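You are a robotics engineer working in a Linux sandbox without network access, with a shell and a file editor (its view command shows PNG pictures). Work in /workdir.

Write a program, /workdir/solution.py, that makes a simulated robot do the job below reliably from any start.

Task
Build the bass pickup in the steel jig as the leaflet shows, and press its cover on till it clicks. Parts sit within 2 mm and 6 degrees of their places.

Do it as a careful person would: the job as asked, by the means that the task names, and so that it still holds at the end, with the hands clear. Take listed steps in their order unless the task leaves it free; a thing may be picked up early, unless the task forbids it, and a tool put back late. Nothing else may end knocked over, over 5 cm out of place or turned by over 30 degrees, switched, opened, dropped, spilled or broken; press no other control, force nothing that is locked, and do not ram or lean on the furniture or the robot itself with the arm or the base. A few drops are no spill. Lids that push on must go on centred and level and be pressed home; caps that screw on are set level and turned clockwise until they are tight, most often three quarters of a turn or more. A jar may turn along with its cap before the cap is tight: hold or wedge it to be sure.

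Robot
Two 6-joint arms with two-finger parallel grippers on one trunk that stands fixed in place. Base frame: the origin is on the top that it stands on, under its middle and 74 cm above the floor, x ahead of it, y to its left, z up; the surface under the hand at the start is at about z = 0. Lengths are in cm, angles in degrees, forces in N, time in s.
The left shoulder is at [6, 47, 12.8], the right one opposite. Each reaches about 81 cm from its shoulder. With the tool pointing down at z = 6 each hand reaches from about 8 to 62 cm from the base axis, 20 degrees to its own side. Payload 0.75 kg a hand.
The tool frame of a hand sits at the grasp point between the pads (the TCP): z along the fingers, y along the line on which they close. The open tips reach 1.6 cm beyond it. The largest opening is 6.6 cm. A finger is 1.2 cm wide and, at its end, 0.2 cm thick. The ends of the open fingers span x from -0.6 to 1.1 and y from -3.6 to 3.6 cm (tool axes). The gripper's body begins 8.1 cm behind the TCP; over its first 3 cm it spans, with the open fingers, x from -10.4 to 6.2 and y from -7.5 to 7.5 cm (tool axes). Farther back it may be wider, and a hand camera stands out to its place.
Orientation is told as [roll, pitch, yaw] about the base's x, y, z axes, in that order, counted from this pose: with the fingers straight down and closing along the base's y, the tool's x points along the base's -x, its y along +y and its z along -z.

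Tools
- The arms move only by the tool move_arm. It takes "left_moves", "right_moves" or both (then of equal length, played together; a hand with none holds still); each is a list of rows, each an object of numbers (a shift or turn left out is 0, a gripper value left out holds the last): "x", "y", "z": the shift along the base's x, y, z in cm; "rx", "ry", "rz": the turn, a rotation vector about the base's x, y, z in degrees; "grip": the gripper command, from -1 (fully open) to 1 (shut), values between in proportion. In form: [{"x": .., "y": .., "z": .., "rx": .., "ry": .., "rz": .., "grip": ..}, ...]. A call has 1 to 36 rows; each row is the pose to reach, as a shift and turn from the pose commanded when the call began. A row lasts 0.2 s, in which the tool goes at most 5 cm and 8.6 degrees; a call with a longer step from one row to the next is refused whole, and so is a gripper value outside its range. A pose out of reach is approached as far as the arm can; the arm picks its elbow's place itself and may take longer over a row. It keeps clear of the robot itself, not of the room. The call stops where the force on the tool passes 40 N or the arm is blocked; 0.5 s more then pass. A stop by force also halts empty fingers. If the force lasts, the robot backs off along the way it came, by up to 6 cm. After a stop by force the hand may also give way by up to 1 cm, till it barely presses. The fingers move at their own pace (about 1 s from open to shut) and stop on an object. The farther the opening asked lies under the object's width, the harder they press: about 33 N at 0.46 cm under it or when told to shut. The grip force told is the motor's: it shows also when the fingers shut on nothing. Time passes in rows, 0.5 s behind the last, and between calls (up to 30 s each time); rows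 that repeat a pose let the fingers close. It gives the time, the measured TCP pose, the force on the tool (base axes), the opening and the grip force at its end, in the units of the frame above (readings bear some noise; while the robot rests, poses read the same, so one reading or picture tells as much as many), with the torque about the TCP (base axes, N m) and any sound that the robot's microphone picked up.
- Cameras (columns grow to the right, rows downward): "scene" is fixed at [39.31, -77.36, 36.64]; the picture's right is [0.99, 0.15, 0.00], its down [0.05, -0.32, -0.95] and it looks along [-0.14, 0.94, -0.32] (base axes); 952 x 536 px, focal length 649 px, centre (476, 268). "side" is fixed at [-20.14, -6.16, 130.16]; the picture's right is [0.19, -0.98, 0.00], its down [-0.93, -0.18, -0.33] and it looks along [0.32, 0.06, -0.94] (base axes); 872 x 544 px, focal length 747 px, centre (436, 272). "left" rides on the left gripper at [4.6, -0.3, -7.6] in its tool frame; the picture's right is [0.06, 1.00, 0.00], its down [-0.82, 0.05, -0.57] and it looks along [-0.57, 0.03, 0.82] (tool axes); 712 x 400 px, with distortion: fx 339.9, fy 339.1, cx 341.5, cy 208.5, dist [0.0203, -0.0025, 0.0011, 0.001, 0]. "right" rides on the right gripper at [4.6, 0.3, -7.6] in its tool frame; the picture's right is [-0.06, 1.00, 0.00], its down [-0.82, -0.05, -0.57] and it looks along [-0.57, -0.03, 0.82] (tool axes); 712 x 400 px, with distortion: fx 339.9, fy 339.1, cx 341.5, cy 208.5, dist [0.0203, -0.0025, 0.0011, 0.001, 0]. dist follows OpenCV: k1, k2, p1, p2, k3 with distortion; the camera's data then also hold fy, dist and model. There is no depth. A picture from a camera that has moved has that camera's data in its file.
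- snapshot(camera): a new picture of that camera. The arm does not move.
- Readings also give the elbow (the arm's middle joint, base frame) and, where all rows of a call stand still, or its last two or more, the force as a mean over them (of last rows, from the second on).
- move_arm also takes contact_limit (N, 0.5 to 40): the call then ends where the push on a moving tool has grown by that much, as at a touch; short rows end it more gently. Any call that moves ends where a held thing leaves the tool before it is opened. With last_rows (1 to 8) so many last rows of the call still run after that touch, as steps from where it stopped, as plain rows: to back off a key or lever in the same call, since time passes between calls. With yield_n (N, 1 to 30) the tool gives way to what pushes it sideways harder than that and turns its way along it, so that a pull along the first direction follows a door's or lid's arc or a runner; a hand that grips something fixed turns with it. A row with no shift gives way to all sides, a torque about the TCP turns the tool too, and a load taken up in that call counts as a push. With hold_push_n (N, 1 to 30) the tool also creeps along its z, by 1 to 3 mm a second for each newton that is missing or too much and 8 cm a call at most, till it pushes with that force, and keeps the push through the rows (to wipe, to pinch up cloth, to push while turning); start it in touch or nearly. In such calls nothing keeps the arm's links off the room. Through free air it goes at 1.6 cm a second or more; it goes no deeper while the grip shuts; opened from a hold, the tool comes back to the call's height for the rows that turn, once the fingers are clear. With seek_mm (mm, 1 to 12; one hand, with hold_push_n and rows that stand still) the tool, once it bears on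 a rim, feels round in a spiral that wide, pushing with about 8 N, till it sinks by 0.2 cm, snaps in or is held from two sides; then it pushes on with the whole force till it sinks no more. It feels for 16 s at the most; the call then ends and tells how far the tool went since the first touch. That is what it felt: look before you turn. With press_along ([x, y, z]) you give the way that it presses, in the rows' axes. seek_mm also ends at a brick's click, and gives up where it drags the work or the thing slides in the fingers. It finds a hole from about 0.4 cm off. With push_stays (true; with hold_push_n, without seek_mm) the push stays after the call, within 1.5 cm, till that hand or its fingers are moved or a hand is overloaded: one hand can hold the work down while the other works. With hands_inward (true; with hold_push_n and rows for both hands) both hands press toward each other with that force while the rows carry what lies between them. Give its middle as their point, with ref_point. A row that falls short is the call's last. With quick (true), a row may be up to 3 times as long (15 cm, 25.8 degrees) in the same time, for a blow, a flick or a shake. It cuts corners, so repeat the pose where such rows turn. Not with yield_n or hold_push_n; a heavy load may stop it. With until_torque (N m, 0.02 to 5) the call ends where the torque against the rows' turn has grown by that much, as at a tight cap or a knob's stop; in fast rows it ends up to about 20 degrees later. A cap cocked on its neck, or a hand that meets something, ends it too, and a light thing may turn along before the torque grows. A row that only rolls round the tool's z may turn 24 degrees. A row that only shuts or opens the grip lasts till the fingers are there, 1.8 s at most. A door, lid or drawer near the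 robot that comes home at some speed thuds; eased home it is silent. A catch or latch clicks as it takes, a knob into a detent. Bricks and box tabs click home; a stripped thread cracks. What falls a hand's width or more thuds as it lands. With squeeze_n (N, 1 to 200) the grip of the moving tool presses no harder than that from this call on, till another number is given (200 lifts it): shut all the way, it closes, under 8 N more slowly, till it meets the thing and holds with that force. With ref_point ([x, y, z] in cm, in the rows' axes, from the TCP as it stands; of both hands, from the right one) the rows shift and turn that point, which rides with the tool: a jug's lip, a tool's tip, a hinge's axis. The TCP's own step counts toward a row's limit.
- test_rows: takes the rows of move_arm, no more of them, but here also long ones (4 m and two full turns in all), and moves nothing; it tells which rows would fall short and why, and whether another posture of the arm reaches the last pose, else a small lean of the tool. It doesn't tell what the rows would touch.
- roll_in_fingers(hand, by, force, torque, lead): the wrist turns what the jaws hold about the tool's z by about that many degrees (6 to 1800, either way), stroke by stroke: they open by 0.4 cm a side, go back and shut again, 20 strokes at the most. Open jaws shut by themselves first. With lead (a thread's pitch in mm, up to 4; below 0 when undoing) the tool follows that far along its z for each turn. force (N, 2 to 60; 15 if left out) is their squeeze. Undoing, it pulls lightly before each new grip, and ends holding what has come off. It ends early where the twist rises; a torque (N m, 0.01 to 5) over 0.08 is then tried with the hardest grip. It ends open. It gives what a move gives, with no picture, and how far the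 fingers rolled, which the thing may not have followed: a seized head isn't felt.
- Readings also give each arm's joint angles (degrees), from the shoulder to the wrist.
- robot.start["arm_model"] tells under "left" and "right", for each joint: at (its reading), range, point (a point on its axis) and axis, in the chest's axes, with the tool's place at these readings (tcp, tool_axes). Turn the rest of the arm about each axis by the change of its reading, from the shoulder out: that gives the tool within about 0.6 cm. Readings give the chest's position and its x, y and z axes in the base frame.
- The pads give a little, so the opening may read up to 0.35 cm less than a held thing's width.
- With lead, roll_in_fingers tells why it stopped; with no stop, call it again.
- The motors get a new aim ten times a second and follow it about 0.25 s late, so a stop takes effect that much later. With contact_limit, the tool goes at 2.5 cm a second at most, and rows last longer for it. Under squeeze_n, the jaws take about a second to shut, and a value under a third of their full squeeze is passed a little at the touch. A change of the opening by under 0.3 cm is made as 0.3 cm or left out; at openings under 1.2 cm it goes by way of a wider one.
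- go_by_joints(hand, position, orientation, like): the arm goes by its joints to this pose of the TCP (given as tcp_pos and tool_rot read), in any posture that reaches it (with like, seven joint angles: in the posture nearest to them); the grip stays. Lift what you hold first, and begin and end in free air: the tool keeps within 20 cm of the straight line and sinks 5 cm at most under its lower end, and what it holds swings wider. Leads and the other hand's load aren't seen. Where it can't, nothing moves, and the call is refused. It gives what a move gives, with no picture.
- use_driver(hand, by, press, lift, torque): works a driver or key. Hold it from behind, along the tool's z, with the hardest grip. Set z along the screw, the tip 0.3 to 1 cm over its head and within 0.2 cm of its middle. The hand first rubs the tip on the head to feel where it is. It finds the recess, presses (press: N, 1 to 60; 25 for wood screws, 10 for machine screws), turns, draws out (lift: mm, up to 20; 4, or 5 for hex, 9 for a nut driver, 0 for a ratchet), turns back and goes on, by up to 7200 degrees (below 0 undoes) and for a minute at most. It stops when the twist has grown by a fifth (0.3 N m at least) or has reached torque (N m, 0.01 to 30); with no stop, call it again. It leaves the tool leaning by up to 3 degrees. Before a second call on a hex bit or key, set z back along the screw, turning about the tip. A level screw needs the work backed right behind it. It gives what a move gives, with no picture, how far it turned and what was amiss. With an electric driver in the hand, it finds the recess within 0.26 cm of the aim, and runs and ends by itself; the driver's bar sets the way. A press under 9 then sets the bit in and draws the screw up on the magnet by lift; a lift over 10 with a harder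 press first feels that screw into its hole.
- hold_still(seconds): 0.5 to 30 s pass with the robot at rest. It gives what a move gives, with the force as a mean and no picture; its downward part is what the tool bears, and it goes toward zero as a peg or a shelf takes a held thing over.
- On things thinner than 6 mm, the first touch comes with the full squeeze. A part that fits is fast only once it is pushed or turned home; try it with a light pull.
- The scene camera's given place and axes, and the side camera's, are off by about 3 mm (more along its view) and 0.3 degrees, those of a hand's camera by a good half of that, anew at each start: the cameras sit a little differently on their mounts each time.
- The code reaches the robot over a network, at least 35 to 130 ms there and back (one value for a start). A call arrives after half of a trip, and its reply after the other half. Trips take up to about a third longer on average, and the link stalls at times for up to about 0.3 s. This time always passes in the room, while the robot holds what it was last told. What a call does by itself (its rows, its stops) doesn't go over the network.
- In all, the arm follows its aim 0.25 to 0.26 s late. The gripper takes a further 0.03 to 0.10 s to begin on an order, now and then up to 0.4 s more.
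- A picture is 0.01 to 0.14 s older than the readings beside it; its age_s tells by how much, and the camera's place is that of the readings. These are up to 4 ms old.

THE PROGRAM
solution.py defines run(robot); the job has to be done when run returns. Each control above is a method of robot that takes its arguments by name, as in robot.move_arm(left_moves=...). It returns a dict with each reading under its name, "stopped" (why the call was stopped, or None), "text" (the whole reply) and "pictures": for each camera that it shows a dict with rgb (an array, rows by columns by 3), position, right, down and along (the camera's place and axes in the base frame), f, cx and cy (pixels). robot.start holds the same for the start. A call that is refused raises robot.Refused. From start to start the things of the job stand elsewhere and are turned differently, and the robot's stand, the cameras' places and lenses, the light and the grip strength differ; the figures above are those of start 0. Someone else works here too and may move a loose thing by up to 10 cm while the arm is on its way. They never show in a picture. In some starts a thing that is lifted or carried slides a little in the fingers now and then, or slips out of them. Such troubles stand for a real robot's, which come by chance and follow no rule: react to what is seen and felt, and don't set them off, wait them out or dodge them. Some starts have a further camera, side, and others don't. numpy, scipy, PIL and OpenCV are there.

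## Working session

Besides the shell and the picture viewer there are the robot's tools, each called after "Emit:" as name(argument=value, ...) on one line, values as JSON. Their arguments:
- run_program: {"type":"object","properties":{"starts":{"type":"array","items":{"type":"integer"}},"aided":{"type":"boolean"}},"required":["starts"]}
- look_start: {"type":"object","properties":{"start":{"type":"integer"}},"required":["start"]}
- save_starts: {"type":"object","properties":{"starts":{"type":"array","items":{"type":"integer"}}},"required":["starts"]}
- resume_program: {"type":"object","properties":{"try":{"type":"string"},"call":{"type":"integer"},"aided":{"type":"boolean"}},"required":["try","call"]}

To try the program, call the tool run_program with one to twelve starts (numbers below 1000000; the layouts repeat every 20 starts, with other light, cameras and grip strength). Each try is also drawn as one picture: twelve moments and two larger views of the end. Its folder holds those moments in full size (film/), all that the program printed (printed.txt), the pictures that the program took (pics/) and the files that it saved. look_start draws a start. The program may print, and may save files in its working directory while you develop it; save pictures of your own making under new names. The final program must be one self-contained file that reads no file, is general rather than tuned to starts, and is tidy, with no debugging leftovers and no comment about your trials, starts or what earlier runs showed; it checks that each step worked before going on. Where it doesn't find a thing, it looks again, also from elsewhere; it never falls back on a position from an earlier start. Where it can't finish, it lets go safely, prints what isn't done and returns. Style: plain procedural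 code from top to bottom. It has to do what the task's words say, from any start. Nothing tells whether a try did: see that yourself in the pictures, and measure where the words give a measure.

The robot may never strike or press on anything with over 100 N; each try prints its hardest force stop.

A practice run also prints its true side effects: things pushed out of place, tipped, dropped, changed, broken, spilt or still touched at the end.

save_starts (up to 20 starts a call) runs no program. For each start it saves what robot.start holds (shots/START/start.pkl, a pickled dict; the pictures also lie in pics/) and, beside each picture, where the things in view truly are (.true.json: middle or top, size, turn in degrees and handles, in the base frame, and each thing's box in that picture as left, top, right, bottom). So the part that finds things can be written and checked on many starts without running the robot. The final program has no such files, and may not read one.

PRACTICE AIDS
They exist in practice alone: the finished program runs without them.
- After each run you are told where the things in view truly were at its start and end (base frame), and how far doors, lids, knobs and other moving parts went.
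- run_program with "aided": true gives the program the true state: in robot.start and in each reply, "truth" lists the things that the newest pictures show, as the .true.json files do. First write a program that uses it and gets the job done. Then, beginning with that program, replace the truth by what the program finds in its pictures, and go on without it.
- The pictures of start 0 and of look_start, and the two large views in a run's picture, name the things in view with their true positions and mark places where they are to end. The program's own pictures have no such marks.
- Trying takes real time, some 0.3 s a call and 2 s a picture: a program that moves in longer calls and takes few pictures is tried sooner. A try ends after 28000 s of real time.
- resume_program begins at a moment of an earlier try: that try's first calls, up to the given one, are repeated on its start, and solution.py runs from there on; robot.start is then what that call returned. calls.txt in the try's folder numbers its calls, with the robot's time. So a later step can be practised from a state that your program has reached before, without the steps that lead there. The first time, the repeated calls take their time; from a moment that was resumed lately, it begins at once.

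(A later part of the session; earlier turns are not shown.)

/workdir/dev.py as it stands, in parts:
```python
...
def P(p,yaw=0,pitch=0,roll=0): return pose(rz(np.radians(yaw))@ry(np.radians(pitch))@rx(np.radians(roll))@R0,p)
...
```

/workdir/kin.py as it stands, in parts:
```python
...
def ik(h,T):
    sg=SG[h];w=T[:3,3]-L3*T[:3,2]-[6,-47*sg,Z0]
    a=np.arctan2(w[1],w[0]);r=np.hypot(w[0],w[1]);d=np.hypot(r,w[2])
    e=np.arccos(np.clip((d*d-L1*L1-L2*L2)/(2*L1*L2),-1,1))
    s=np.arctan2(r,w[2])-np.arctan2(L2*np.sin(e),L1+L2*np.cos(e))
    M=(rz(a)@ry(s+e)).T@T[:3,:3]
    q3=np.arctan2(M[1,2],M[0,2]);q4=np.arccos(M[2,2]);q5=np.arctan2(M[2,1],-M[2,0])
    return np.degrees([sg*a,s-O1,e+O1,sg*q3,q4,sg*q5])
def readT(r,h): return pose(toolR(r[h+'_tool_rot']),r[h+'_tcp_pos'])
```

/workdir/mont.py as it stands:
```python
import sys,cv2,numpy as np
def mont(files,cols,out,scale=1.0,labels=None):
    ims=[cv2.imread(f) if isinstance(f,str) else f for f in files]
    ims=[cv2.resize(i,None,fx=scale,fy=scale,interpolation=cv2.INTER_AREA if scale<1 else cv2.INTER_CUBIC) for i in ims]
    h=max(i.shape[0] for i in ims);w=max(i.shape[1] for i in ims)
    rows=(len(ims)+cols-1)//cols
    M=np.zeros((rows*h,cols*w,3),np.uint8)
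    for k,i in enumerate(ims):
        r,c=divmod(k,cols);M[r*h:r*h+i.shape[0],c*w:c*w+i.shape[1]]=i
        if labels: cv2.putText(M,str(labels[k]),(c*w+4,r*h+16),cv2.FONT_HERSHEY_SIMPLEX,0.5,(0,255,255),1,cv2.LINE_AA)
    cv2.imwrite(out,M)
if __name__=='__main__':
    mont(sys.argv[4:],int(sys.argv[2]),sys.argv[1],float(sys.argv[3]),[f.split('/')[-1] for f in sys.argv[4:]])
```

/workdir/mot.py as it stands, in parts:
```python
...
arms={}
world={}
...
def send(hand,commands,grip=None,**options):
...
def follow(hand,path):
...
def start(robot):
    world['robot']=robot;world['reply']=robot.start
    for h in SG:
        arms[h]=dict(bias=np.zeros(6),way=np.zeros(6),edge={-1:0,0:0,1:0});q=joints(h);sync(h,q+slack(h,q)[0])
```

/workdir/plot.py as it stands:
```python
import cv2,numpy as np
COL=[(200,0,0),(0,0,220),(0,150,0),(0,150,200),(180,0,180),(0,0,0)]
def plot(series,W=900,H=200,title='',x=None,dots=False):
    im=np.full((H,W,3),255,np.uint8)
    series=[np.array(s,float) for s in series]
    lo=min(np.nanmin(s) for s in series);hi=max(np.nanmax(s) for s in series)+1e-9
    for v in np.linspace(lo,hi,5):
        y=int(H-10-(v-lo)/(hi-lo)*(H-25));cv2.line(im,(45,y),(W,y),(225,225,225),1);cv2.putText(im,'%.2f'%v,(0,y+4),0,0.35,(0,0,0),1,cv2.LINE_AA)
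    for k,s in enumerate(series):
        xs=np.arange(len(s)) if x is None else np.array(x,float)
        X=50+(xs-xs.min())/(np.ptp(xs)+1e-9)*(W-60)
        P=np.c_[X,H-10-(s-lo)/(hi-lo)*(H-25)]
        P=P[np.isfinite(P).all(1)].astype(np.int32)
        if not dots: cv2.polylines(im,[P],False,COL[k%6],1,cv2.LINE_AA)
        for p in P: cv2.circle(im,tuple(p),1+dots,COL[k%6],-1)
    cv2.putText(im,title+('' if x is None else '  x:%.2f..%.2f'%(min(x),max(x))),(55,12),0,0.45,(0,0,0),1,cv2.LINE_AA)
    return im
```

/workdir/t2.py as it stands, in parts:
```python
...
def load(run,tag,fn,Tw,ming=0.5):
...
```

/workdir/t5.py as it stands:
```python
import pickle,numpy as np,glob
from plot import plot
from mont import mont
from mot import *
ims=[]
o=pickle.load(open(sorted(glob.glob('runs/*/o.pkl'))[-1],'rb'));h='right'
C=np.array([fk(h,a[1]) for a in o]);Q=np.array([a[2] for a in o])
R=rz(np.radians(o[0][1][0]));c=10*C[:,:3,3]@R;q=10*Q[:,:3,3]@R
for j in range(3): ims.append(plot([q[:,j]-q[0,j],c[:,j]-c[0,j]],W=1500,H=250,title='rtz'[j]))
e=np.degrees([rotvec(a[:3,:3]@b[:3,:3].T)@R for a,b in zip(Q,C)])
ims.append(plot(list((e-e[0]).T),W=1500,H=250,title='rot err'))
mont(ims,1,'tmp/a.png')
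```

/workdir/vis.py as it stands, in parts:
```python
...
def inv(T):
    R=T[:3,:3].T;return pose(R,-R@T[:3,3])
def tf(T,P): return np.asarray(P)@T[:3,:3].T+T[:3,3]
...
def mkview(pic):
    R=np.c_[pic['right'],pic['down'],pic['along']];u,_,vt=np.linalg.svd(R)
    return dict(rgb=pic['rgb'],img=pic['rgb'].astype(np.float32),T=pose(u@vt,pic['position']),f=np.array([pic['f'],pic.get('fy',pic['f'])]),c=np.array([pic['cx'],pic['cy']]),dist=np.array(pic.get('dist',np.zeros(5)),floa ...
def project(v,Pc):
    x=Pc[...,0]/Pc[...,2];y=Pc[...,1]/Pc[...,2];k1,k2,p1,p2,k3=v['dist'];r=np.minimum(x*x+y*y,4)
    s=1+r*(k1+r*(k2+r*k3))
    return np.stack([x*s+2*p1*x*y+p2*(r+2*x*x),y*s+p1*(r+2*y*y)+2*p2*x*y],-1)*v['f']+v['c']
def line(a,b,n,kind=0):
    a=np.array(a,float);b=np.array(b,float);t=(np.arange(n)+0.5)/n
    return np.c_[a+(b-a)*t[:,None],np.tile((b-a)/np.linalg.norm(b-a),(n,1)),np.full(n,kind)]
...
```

Emit:
run_program(starts=[0])

```text
start 0: the program ran to its end; ended at 205 s after 145 calls; force stops 0; side effects: none; picture: runs/017_start0/film.png
truly, at the start (base frame, cm): base plate middle [40.8, 23.5, 1.8], turned -90.0 degrees; ferrite bar middle [22.2, 23.5, 2.0], turned -90.0 degrees; wound coil middle [37.5, 13.8, 1.2], turned 6.0 degrees; ferrite bar middle [26.8, 23.5, 2.0], turned -90.0 degrees; wound coil middle [22.9, 32.6, 1.5], turned -70.0 degrees; pole piece middle [40.9, -21.9, 1.8], turned 163.0 degrees; pole piece middle [17.4, -20.8, 0.9], turned 127.0 degrees; pole piece middle [16.8, -24.7, 0.9], turned 5.0 degrees; pole piece middle [18.6, -32.4, 0.9], turned 89.0 degrees; pole piece middle [42.5, -15.5, 1.8], turned -98.0 degrees; pole piece middle [35.4, -20.3, 1.8], turned 56.0 degrees; pole piece middle [34.4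, -25.7, 1.8], turned -50.0 degrees; pole piece middle [34.0, -13.7, 1.8], turned -93.0 degrees; pickup cover middle [42.7, -8.5, 2.0], turned -91.0 degrees; pole board middle [32.8, -17.5, 0.7], turned -90.0 degrees; steel pickup jig middle [30.0, 3.0, 1.0], turned -90.0 degrees
truly, at the end (base frame, cm): base plate middle [40.8, 23.5, 1.8], turned -90.0 degrees; ferrite bar middle [22.2, 23.5, 2.0], turned -90.0 degrees; wound coil middle [37.5, 13.8, 1.2], turned 6.0 degrees; ferrite bar middle [26.8, 23.5, 2.0], turned -90.0 degrees; wound coil middle [22.9, 32.6, 1.5], turned -70.0 degrees; pole piece middle [40.9, -21.9, 1.8], turned 163.0 degrees; pole piece middle [17.4, -20.8, 0.9], turned 127.0 degrees; pole piece middle [16.8, -24.7, 0.9], turned 5.0 degrees; pole piece middle [18.6, -32.4, 0.9], turned 89.0 degrees; pole piece middle [42.5, -15.5, 1.8], turned -98.0 degrees; pole piece middle [35.4, -20.3, 1.8], turned 56.0 degrees; pole piece middle [34.4, -25.7, 1.8], turned -50.0 degrees; pole piece middle [34.0, -13.7, 1.8], turned -93.0 degrees; pickup cover middle [42.7, -8.5, 2.0], turned -91.0 degrees; steel pickup jig middle [30.0, 3.0, 1.0], turned -90.0 degrees; pole board middle [32.8, -17.5, 0.7], turned -90.0 degrees
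```

```bash
cd /workdir; python3 t5.py
```

```text
(no output)
```

View /workdir/tmp/a.png

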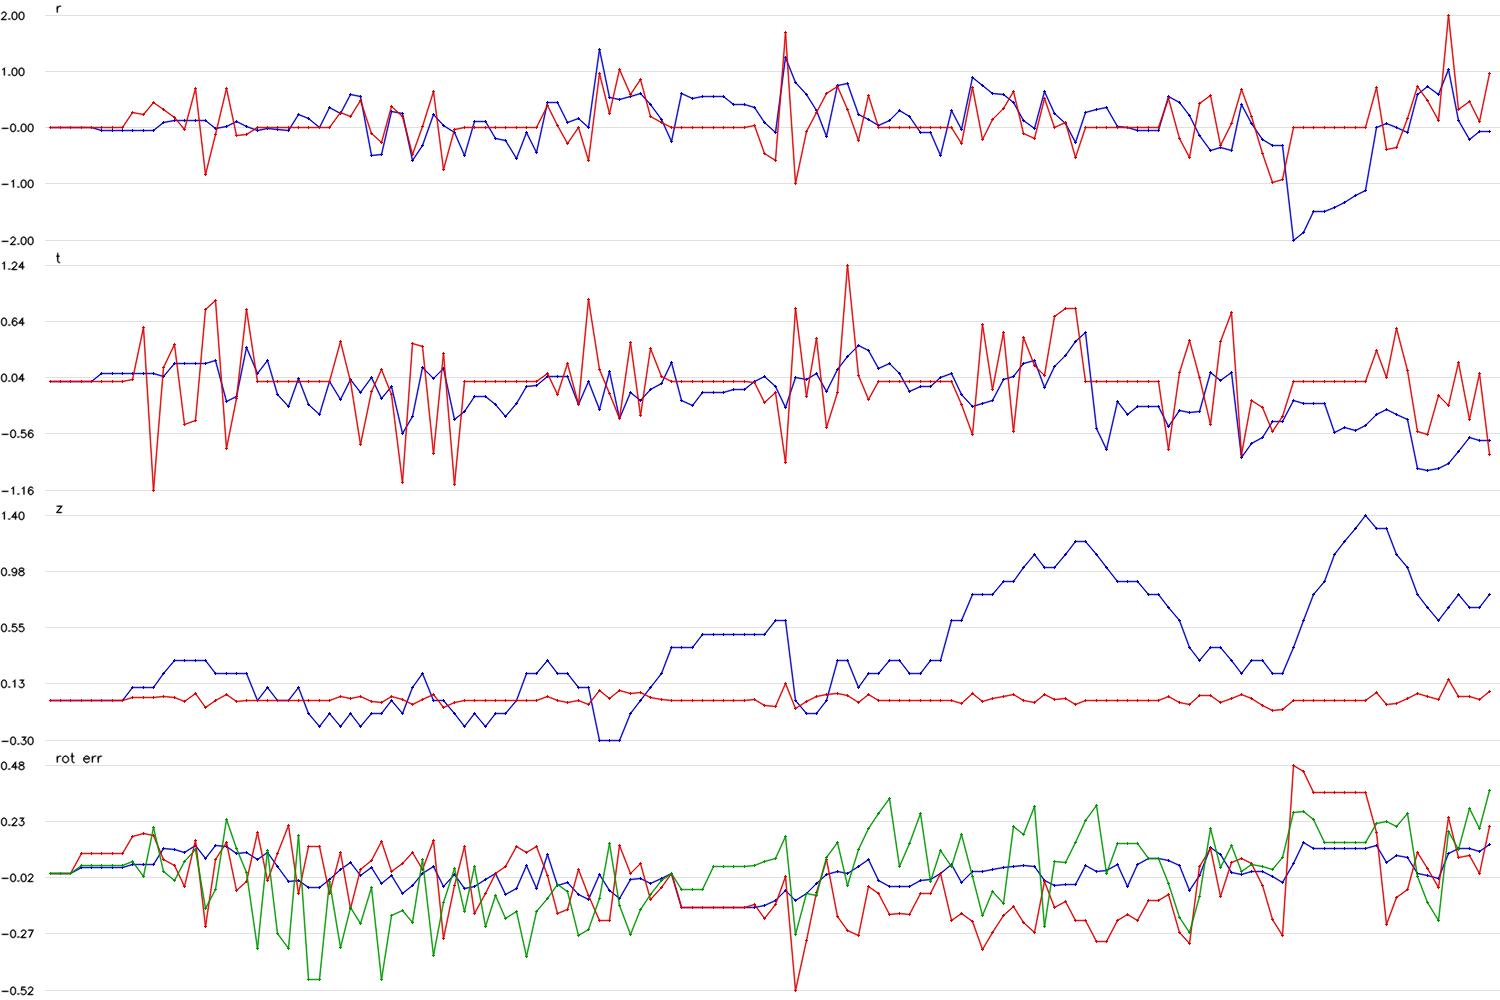

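```bash
cd /workdir
cat > solution.py <<'E'
import sys,time,pickle;sys.path.insert(0,'/workdir')
from mot import *
from dev import P,mount
def run(robot):
    start(robot);out=[]
    def rec(c): out.append((c,robot.snapshot(camera=c)['pictures'][c],{k:v for k,v in world['reply'].items() if k!='pictures'}))
    follow('left',[ik('left',P([25,35,22]))])
    h='right'
    follow(h,[ik(h,P([25,-25,15],0,30))])
    follow(h,[ik(h,P([28,2,7],-90,30))])
    for g in (-1,0,0.6,1,-1):
        send(h,[arms[h]['command']]*6,grip=g);rec(h);print(g,world['reply']['right_gripper_width'])
    follow(h,[ik(h,P([25,-12,12],0,0))])
    send(h,[arms[h]['command']]*6,grip=0)
    for p in ([25,22,14],[25,14,10]):
        follow('left',[ik('left',P(p,90,-45))]);rec('left')
    rec('scene')
    follow(h,[ik(h,P([25,-12,12],-90,0))]);rec('left');rec('scene')
    pickle.dump(out,open('o.pkl','wb'))
E
```

```text
(no output)
```

Emit:
run_program(starts=[0])

```text
start 0: the program ran to its end; ended at 45 s after 25 calls; force stops 0; side effects: none; picture: runs/018_start0/film.png
truly, at the start (base frame, cm): base plate middle [40.8, 23.5, 1.8], turned -90.0 degrees; ferrite bar middle [22.2, 23.5, 2.0], turned -90.0 degrees; wound coil middle [37.5, 13.8, 1.2], turned 6.0 degrees; ferrite bar middle [26.8, 23.5, 2.0], turned -90.0 degrees; wound coil middle [22.9, 32.6, 1.5], turned -70.0 degrees; pole piece middle [40.9, -21.9, 1.8], turned 163.0 degrees; pole piece middle [17.4, -20.8, 0.9], turned 127.0 degrees; pole piece middle [16.8, -24.7, 0.9], turned 5.0 degrees; pole piece middle [18.6, -32.4, 0.9], turned 89.0 degrees; pole piece middle [42.5, -15.5, 1.8], turned -98.0 degrees; pole piece middle [35.4, -20.3, 1.8], turned 56.0 degrees; pole piece middle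 [34.4, -25.7, 1.8], turned -50.0 degrees; pole piece middle [34.0, -13.7, 1.8], turned -93.0 degrees; pickup cover middle [42.7, -8.5, 2.0], turned -91.0 degrees; pole board middle [32.8, -17.5, 0.7], turned -90.0 degrees; steel pickup jig middle [30.0, 3.0, 1.0], turned -90.0 degrees
truly, at the end (base frame, cm): base plate middle [40.8, 23.5, 1.8], turned -90.0 degrees; ferrite bar middle [22.2, 23.5, 2.0], turned -90.0 degrees; wound coil middle [37.5, 13.8, 1.2], turned 6.0 degrees; ferrite bar middle [26.8, 23.5, 2.0], turned -90.0 degrees; wound coil middle [22.9, 32.6, 1.5], turned -70.0 degrees; pole piece middle [40.9, -21.9, 1.8], turned 163.0 degrees; pole piece middle [17.4, -20.8, 0.9], turned 127.0 degrees; pole piece middle [16.8, -24.7, 0.9], turned 5.0 degrees; pole piece middle [18.6, -32.4, 0.9], turned 89.0 degrees; pole piece middle [42.5, -15.5, 1.8], turned -98.0 degrees; pole piece middle [35.4, -20.3, 1.8], turned 56.0 degrees; pole piece middle [34.4, -25.7, 1.8], turned -50.0 degrees; pole piece middle [34.0, -13.7, 1.8], turned -93.0 degrees; pickup cover middle [42.7, -8.5, 2.0], turned -91.0 degrees; steel pickup jig middle [30.0, 3.0, 1.0], turned -90.0 degrees; pole board middle [32.8, -17.5, 0.7], turned -90.0 degrees
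-1 6.6
0 3.29
0.6 1.31
1 0.0
-1 6.6
```

```bash
cd /workdir; python3 - <<'E'
import pickle,cv2,numpy as np
from mont import mont
o=pickle.load(open('runs/018_start0/o.pkl','rb'))
g=lambda a:(255*(a[:,:,::-1]/255.)**0.6).astype(np.uint8)
mont([g(o[k][1]['rgb']) for k in (0,1,2,3,6,8)],2,'tmp/a.png')
E
```

```text
(no output)
```

View /workdir/tmp/a.png

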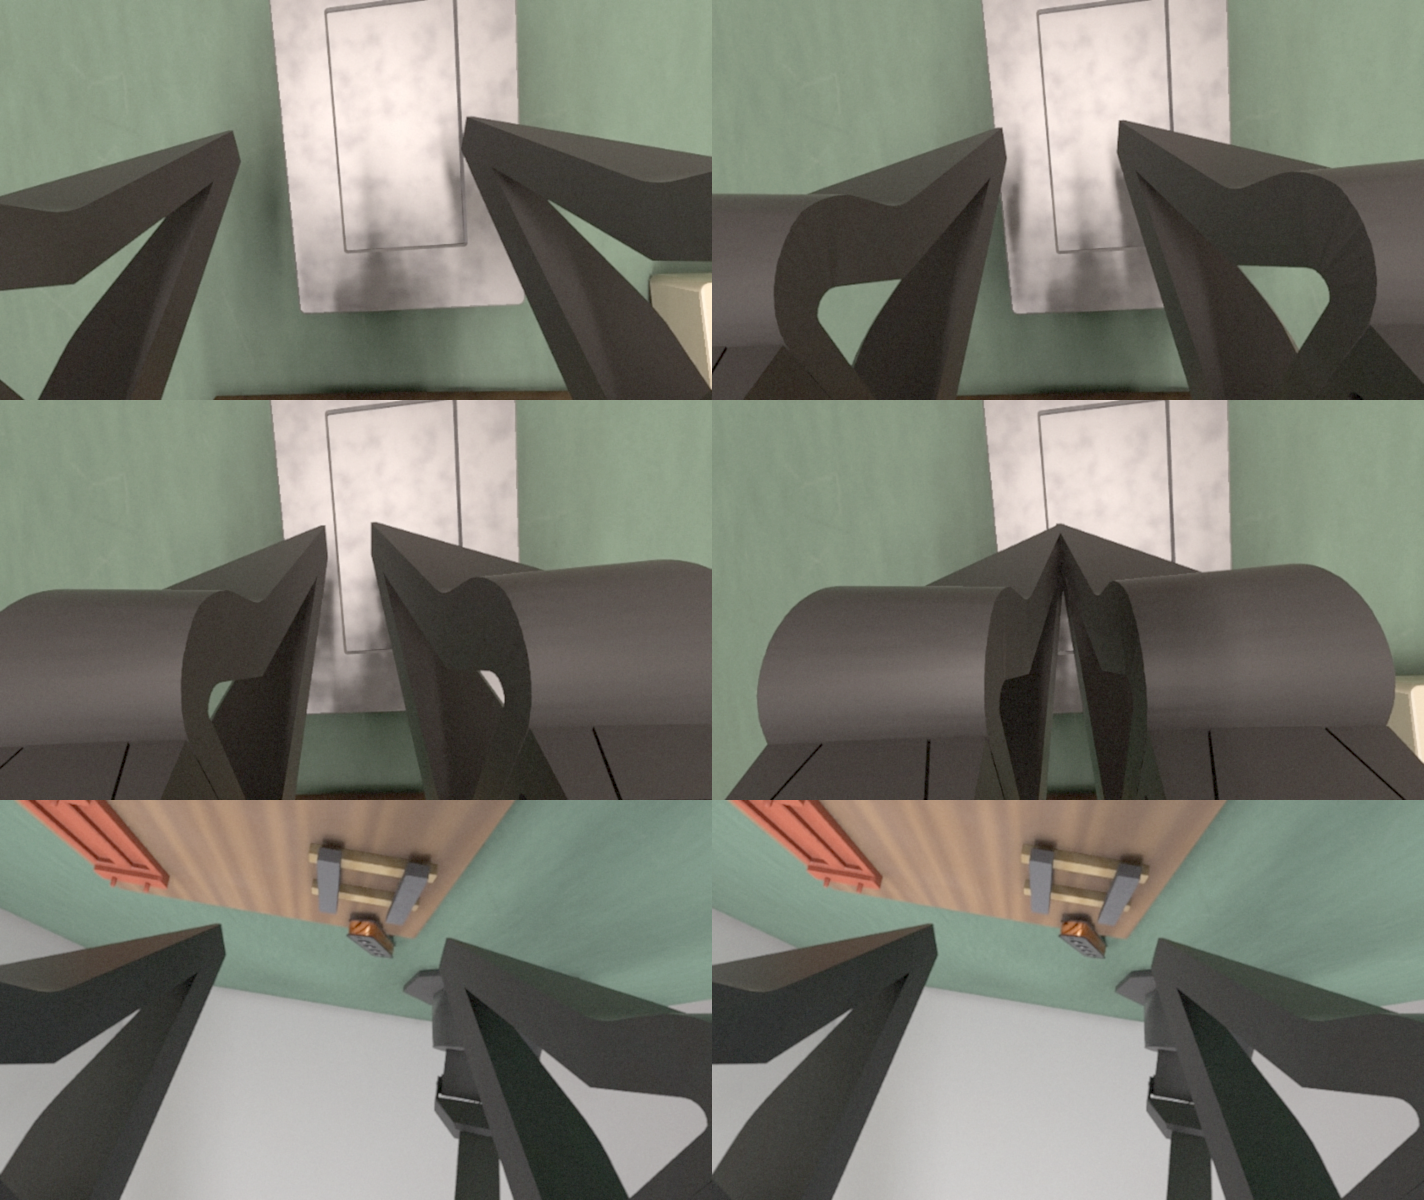

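```bash
cd /workdir; cat > solution.py <<'E'
import sys,time,pickle;sys.path.insert(0,'/workdir')
from mot import *
from dev import P,mount
def run(robot):
    start(robot);out=[]
    def rec(c): out.append((c,robot.snapshot(camera=c)['pictures'][c],{k:v for k,v in world['reply'].items() if k!='pictures'}))
    follow('left',[ik('left',P([25,35,22]))])
    h='right'
    follow(h,[ik(h,P([25,-12,12],0,0))])
    send(h,[arms[h]['command']]*6,grip=0)
    follow('left',[ik('left',P([25,22,14],-90,-20))])
    for p,pt in (([25,12,16],-50),([25,2,10],-45)):
        follow('left',[ik('left',P(p,-90,pt))]);rec('left')
    follow('left',[ik('left',P([25,14,12],-90,-50))])
    follow(h,[ik(h,P([25,-12,12],90,0))]);rec('left')
    follow('left',[ik('left',P([25,4,9],-90,-50))]);rec('left')
    pickle.dump(out,open('o.pkl','wb'))
E
```

```text
(no output)
```

Emit:
run_program(starts=[0])

```text
start 0: the program ran to its end; ended at 32 s after 15 calls; force stops 0; side effects: none; picture: runs/019_start0/film.png
truly, at the start (base frame, cm): base plate middle [40.8, 23.5, 1.8], turned -90.0 degrees; ferrite bar middle [22.2, 23.5, 2.0], turned -90.0 degrees; wound coil middle [37.5, 13.8, 1.2], turned 6.0 degrees; ferrite bar middle [26.8, 23.5, 2.0], turned -90.0 degrees; wound coil middle [22.9, 32.6, 1.5], turned -70.0 degrees; pole piece middle [40.9, -21.9, 1.8], turned 163.0 degrees; pole piece middle [17.4, -20.8, 0.9], turned 127.0 degrees; pole piece middle [16.8, -24.7, 0.9], turned 5.0 degrees; pole piece middle [18.6, -32.4, 0.9], turned 89.0 degrees; pole piece middle [42.5, -15.5, 1.8], turned -98.0 degrees; pole piece middle [35.4, -20.3, 1.8], turned 56.0 degrees; pole piece middle [34.4, -25.7, 1.8], turned -50.0 degrees; pole piece middle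 [34.0, -13.7, 1.8], turned -93.0 degrees; pickup cover middle [42.7, -8.5, 2.0], turned -91.0 degrees; pole board middle [32.8, -17.5, 0.7], turned -90.0 degrees; steel pickup jig middle [30.0, 3.0, 1.0], turned -90.0 degrees
truly, at the end (base frame, cm): base plate middle [40.8, 23.5, 1.8], turned -90.0 degrees; ferrite bar middle [22.2, 23.5, 2.0], turned -90.0 degrees; wound coil middle [37.5, 13.8, 1.2], turned 6.0 degrees; ferrite bar middle [26.8, 23.5, 2.0], turned -90.0 degrees; wound coil middle [22.9, 32.6, 1.5], turned -70.0 degrees; pole piece middle [40.9, -21.9, 1.8], turned 163.0 degrees; pole piece middle [17.4, -20.8, 0.9], turned 127.0 degrees; pole piece middle [16.8, -24.7, 0.9], turned 5.0 degrees; pole piece middle [18.6, -32.4, 0.9], turned 89.0 degrees; pole piece middle [42.5, -15.5, 1.8], turned -98.0 degrees; pole piece middle [35.4, -20.3, 1.8], turned 56.0 degrees; pole piece middle [34.4, -25.7, 1.8], turned -50.0 degrees; pole piece middle [34.0, -13.7, 1.8], turned -93.0 degrees; pickup cover middle [42.7, -8.5, 2.0], turned -91.0 degrees; steel pickup jig middle [30.0, 3.0, 1.0], turned -90.0 degrees; pole board middle [32.8, -17.5, 0.7], turned -90.0 degrees
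```

```bash
cd /workdir; python3 - <<'E'
import pickle,cv2,numpy as np,glob
from mont import mont
from vis import *
o=pickle.load(open(sorted(glob.glob('runs/*/o.pkl'))[-1],'rb'))
g=lambda a:(255*(a[:,:,::-1]/255.)**0.55).astype(np.uint8)
ims=[]
for k,(ax,lo,hi,s,pl) in zip((0,1,3),((0,(-17,-22),(10,4),26,0),(0,(-5,-6),(4,3),75,-1.7),(1,(-6,-8),(6,3),60,0.5))):
    c,p,r=o[k];v=mkview(p);T=inv(v['T'])@readT(r,'right')
    a,b=np.meshgrid(np.arange(lo[0],hi[0],1/s),np.arange(lo[1],hi[1],1/s))
    P=np.stack([a,a*0-pl,b] if ax==0 else [a*0+pl,a,b],-1)
    px=project(v,tf(T,P)).astype(np.float32);im=cv2.remap(g(p['rgb']),px,None,cv2.INTER_CUBIC)
    st=2 if s<30 else 1
    for x in range(lo[0],hi[0]):
        if x%st==0: cv2.line(im,(int((x-lo[0])*s),0),(int((x-lo[0])*s),999),(0,255,255),1);cv2.putText(im,str(x),(int((x-lo[0])*s)+2,12),0,.4,(0,0,255))
    for x in range(lo[1],hi[1]):
        if x%st==0: cv2.line(im,(0,int((x-lo[1])*s)),(999,int((x-lo[1])*s)),(0,255,255),1);cv2.putText(im,str(x),(0,int((x-lo[1])*s)-2),0,.4,(0,0,255))
    ims.append(im)
mont(ims,3,'tmp/a.png',0.85)
E
```

```text
(no output)
```

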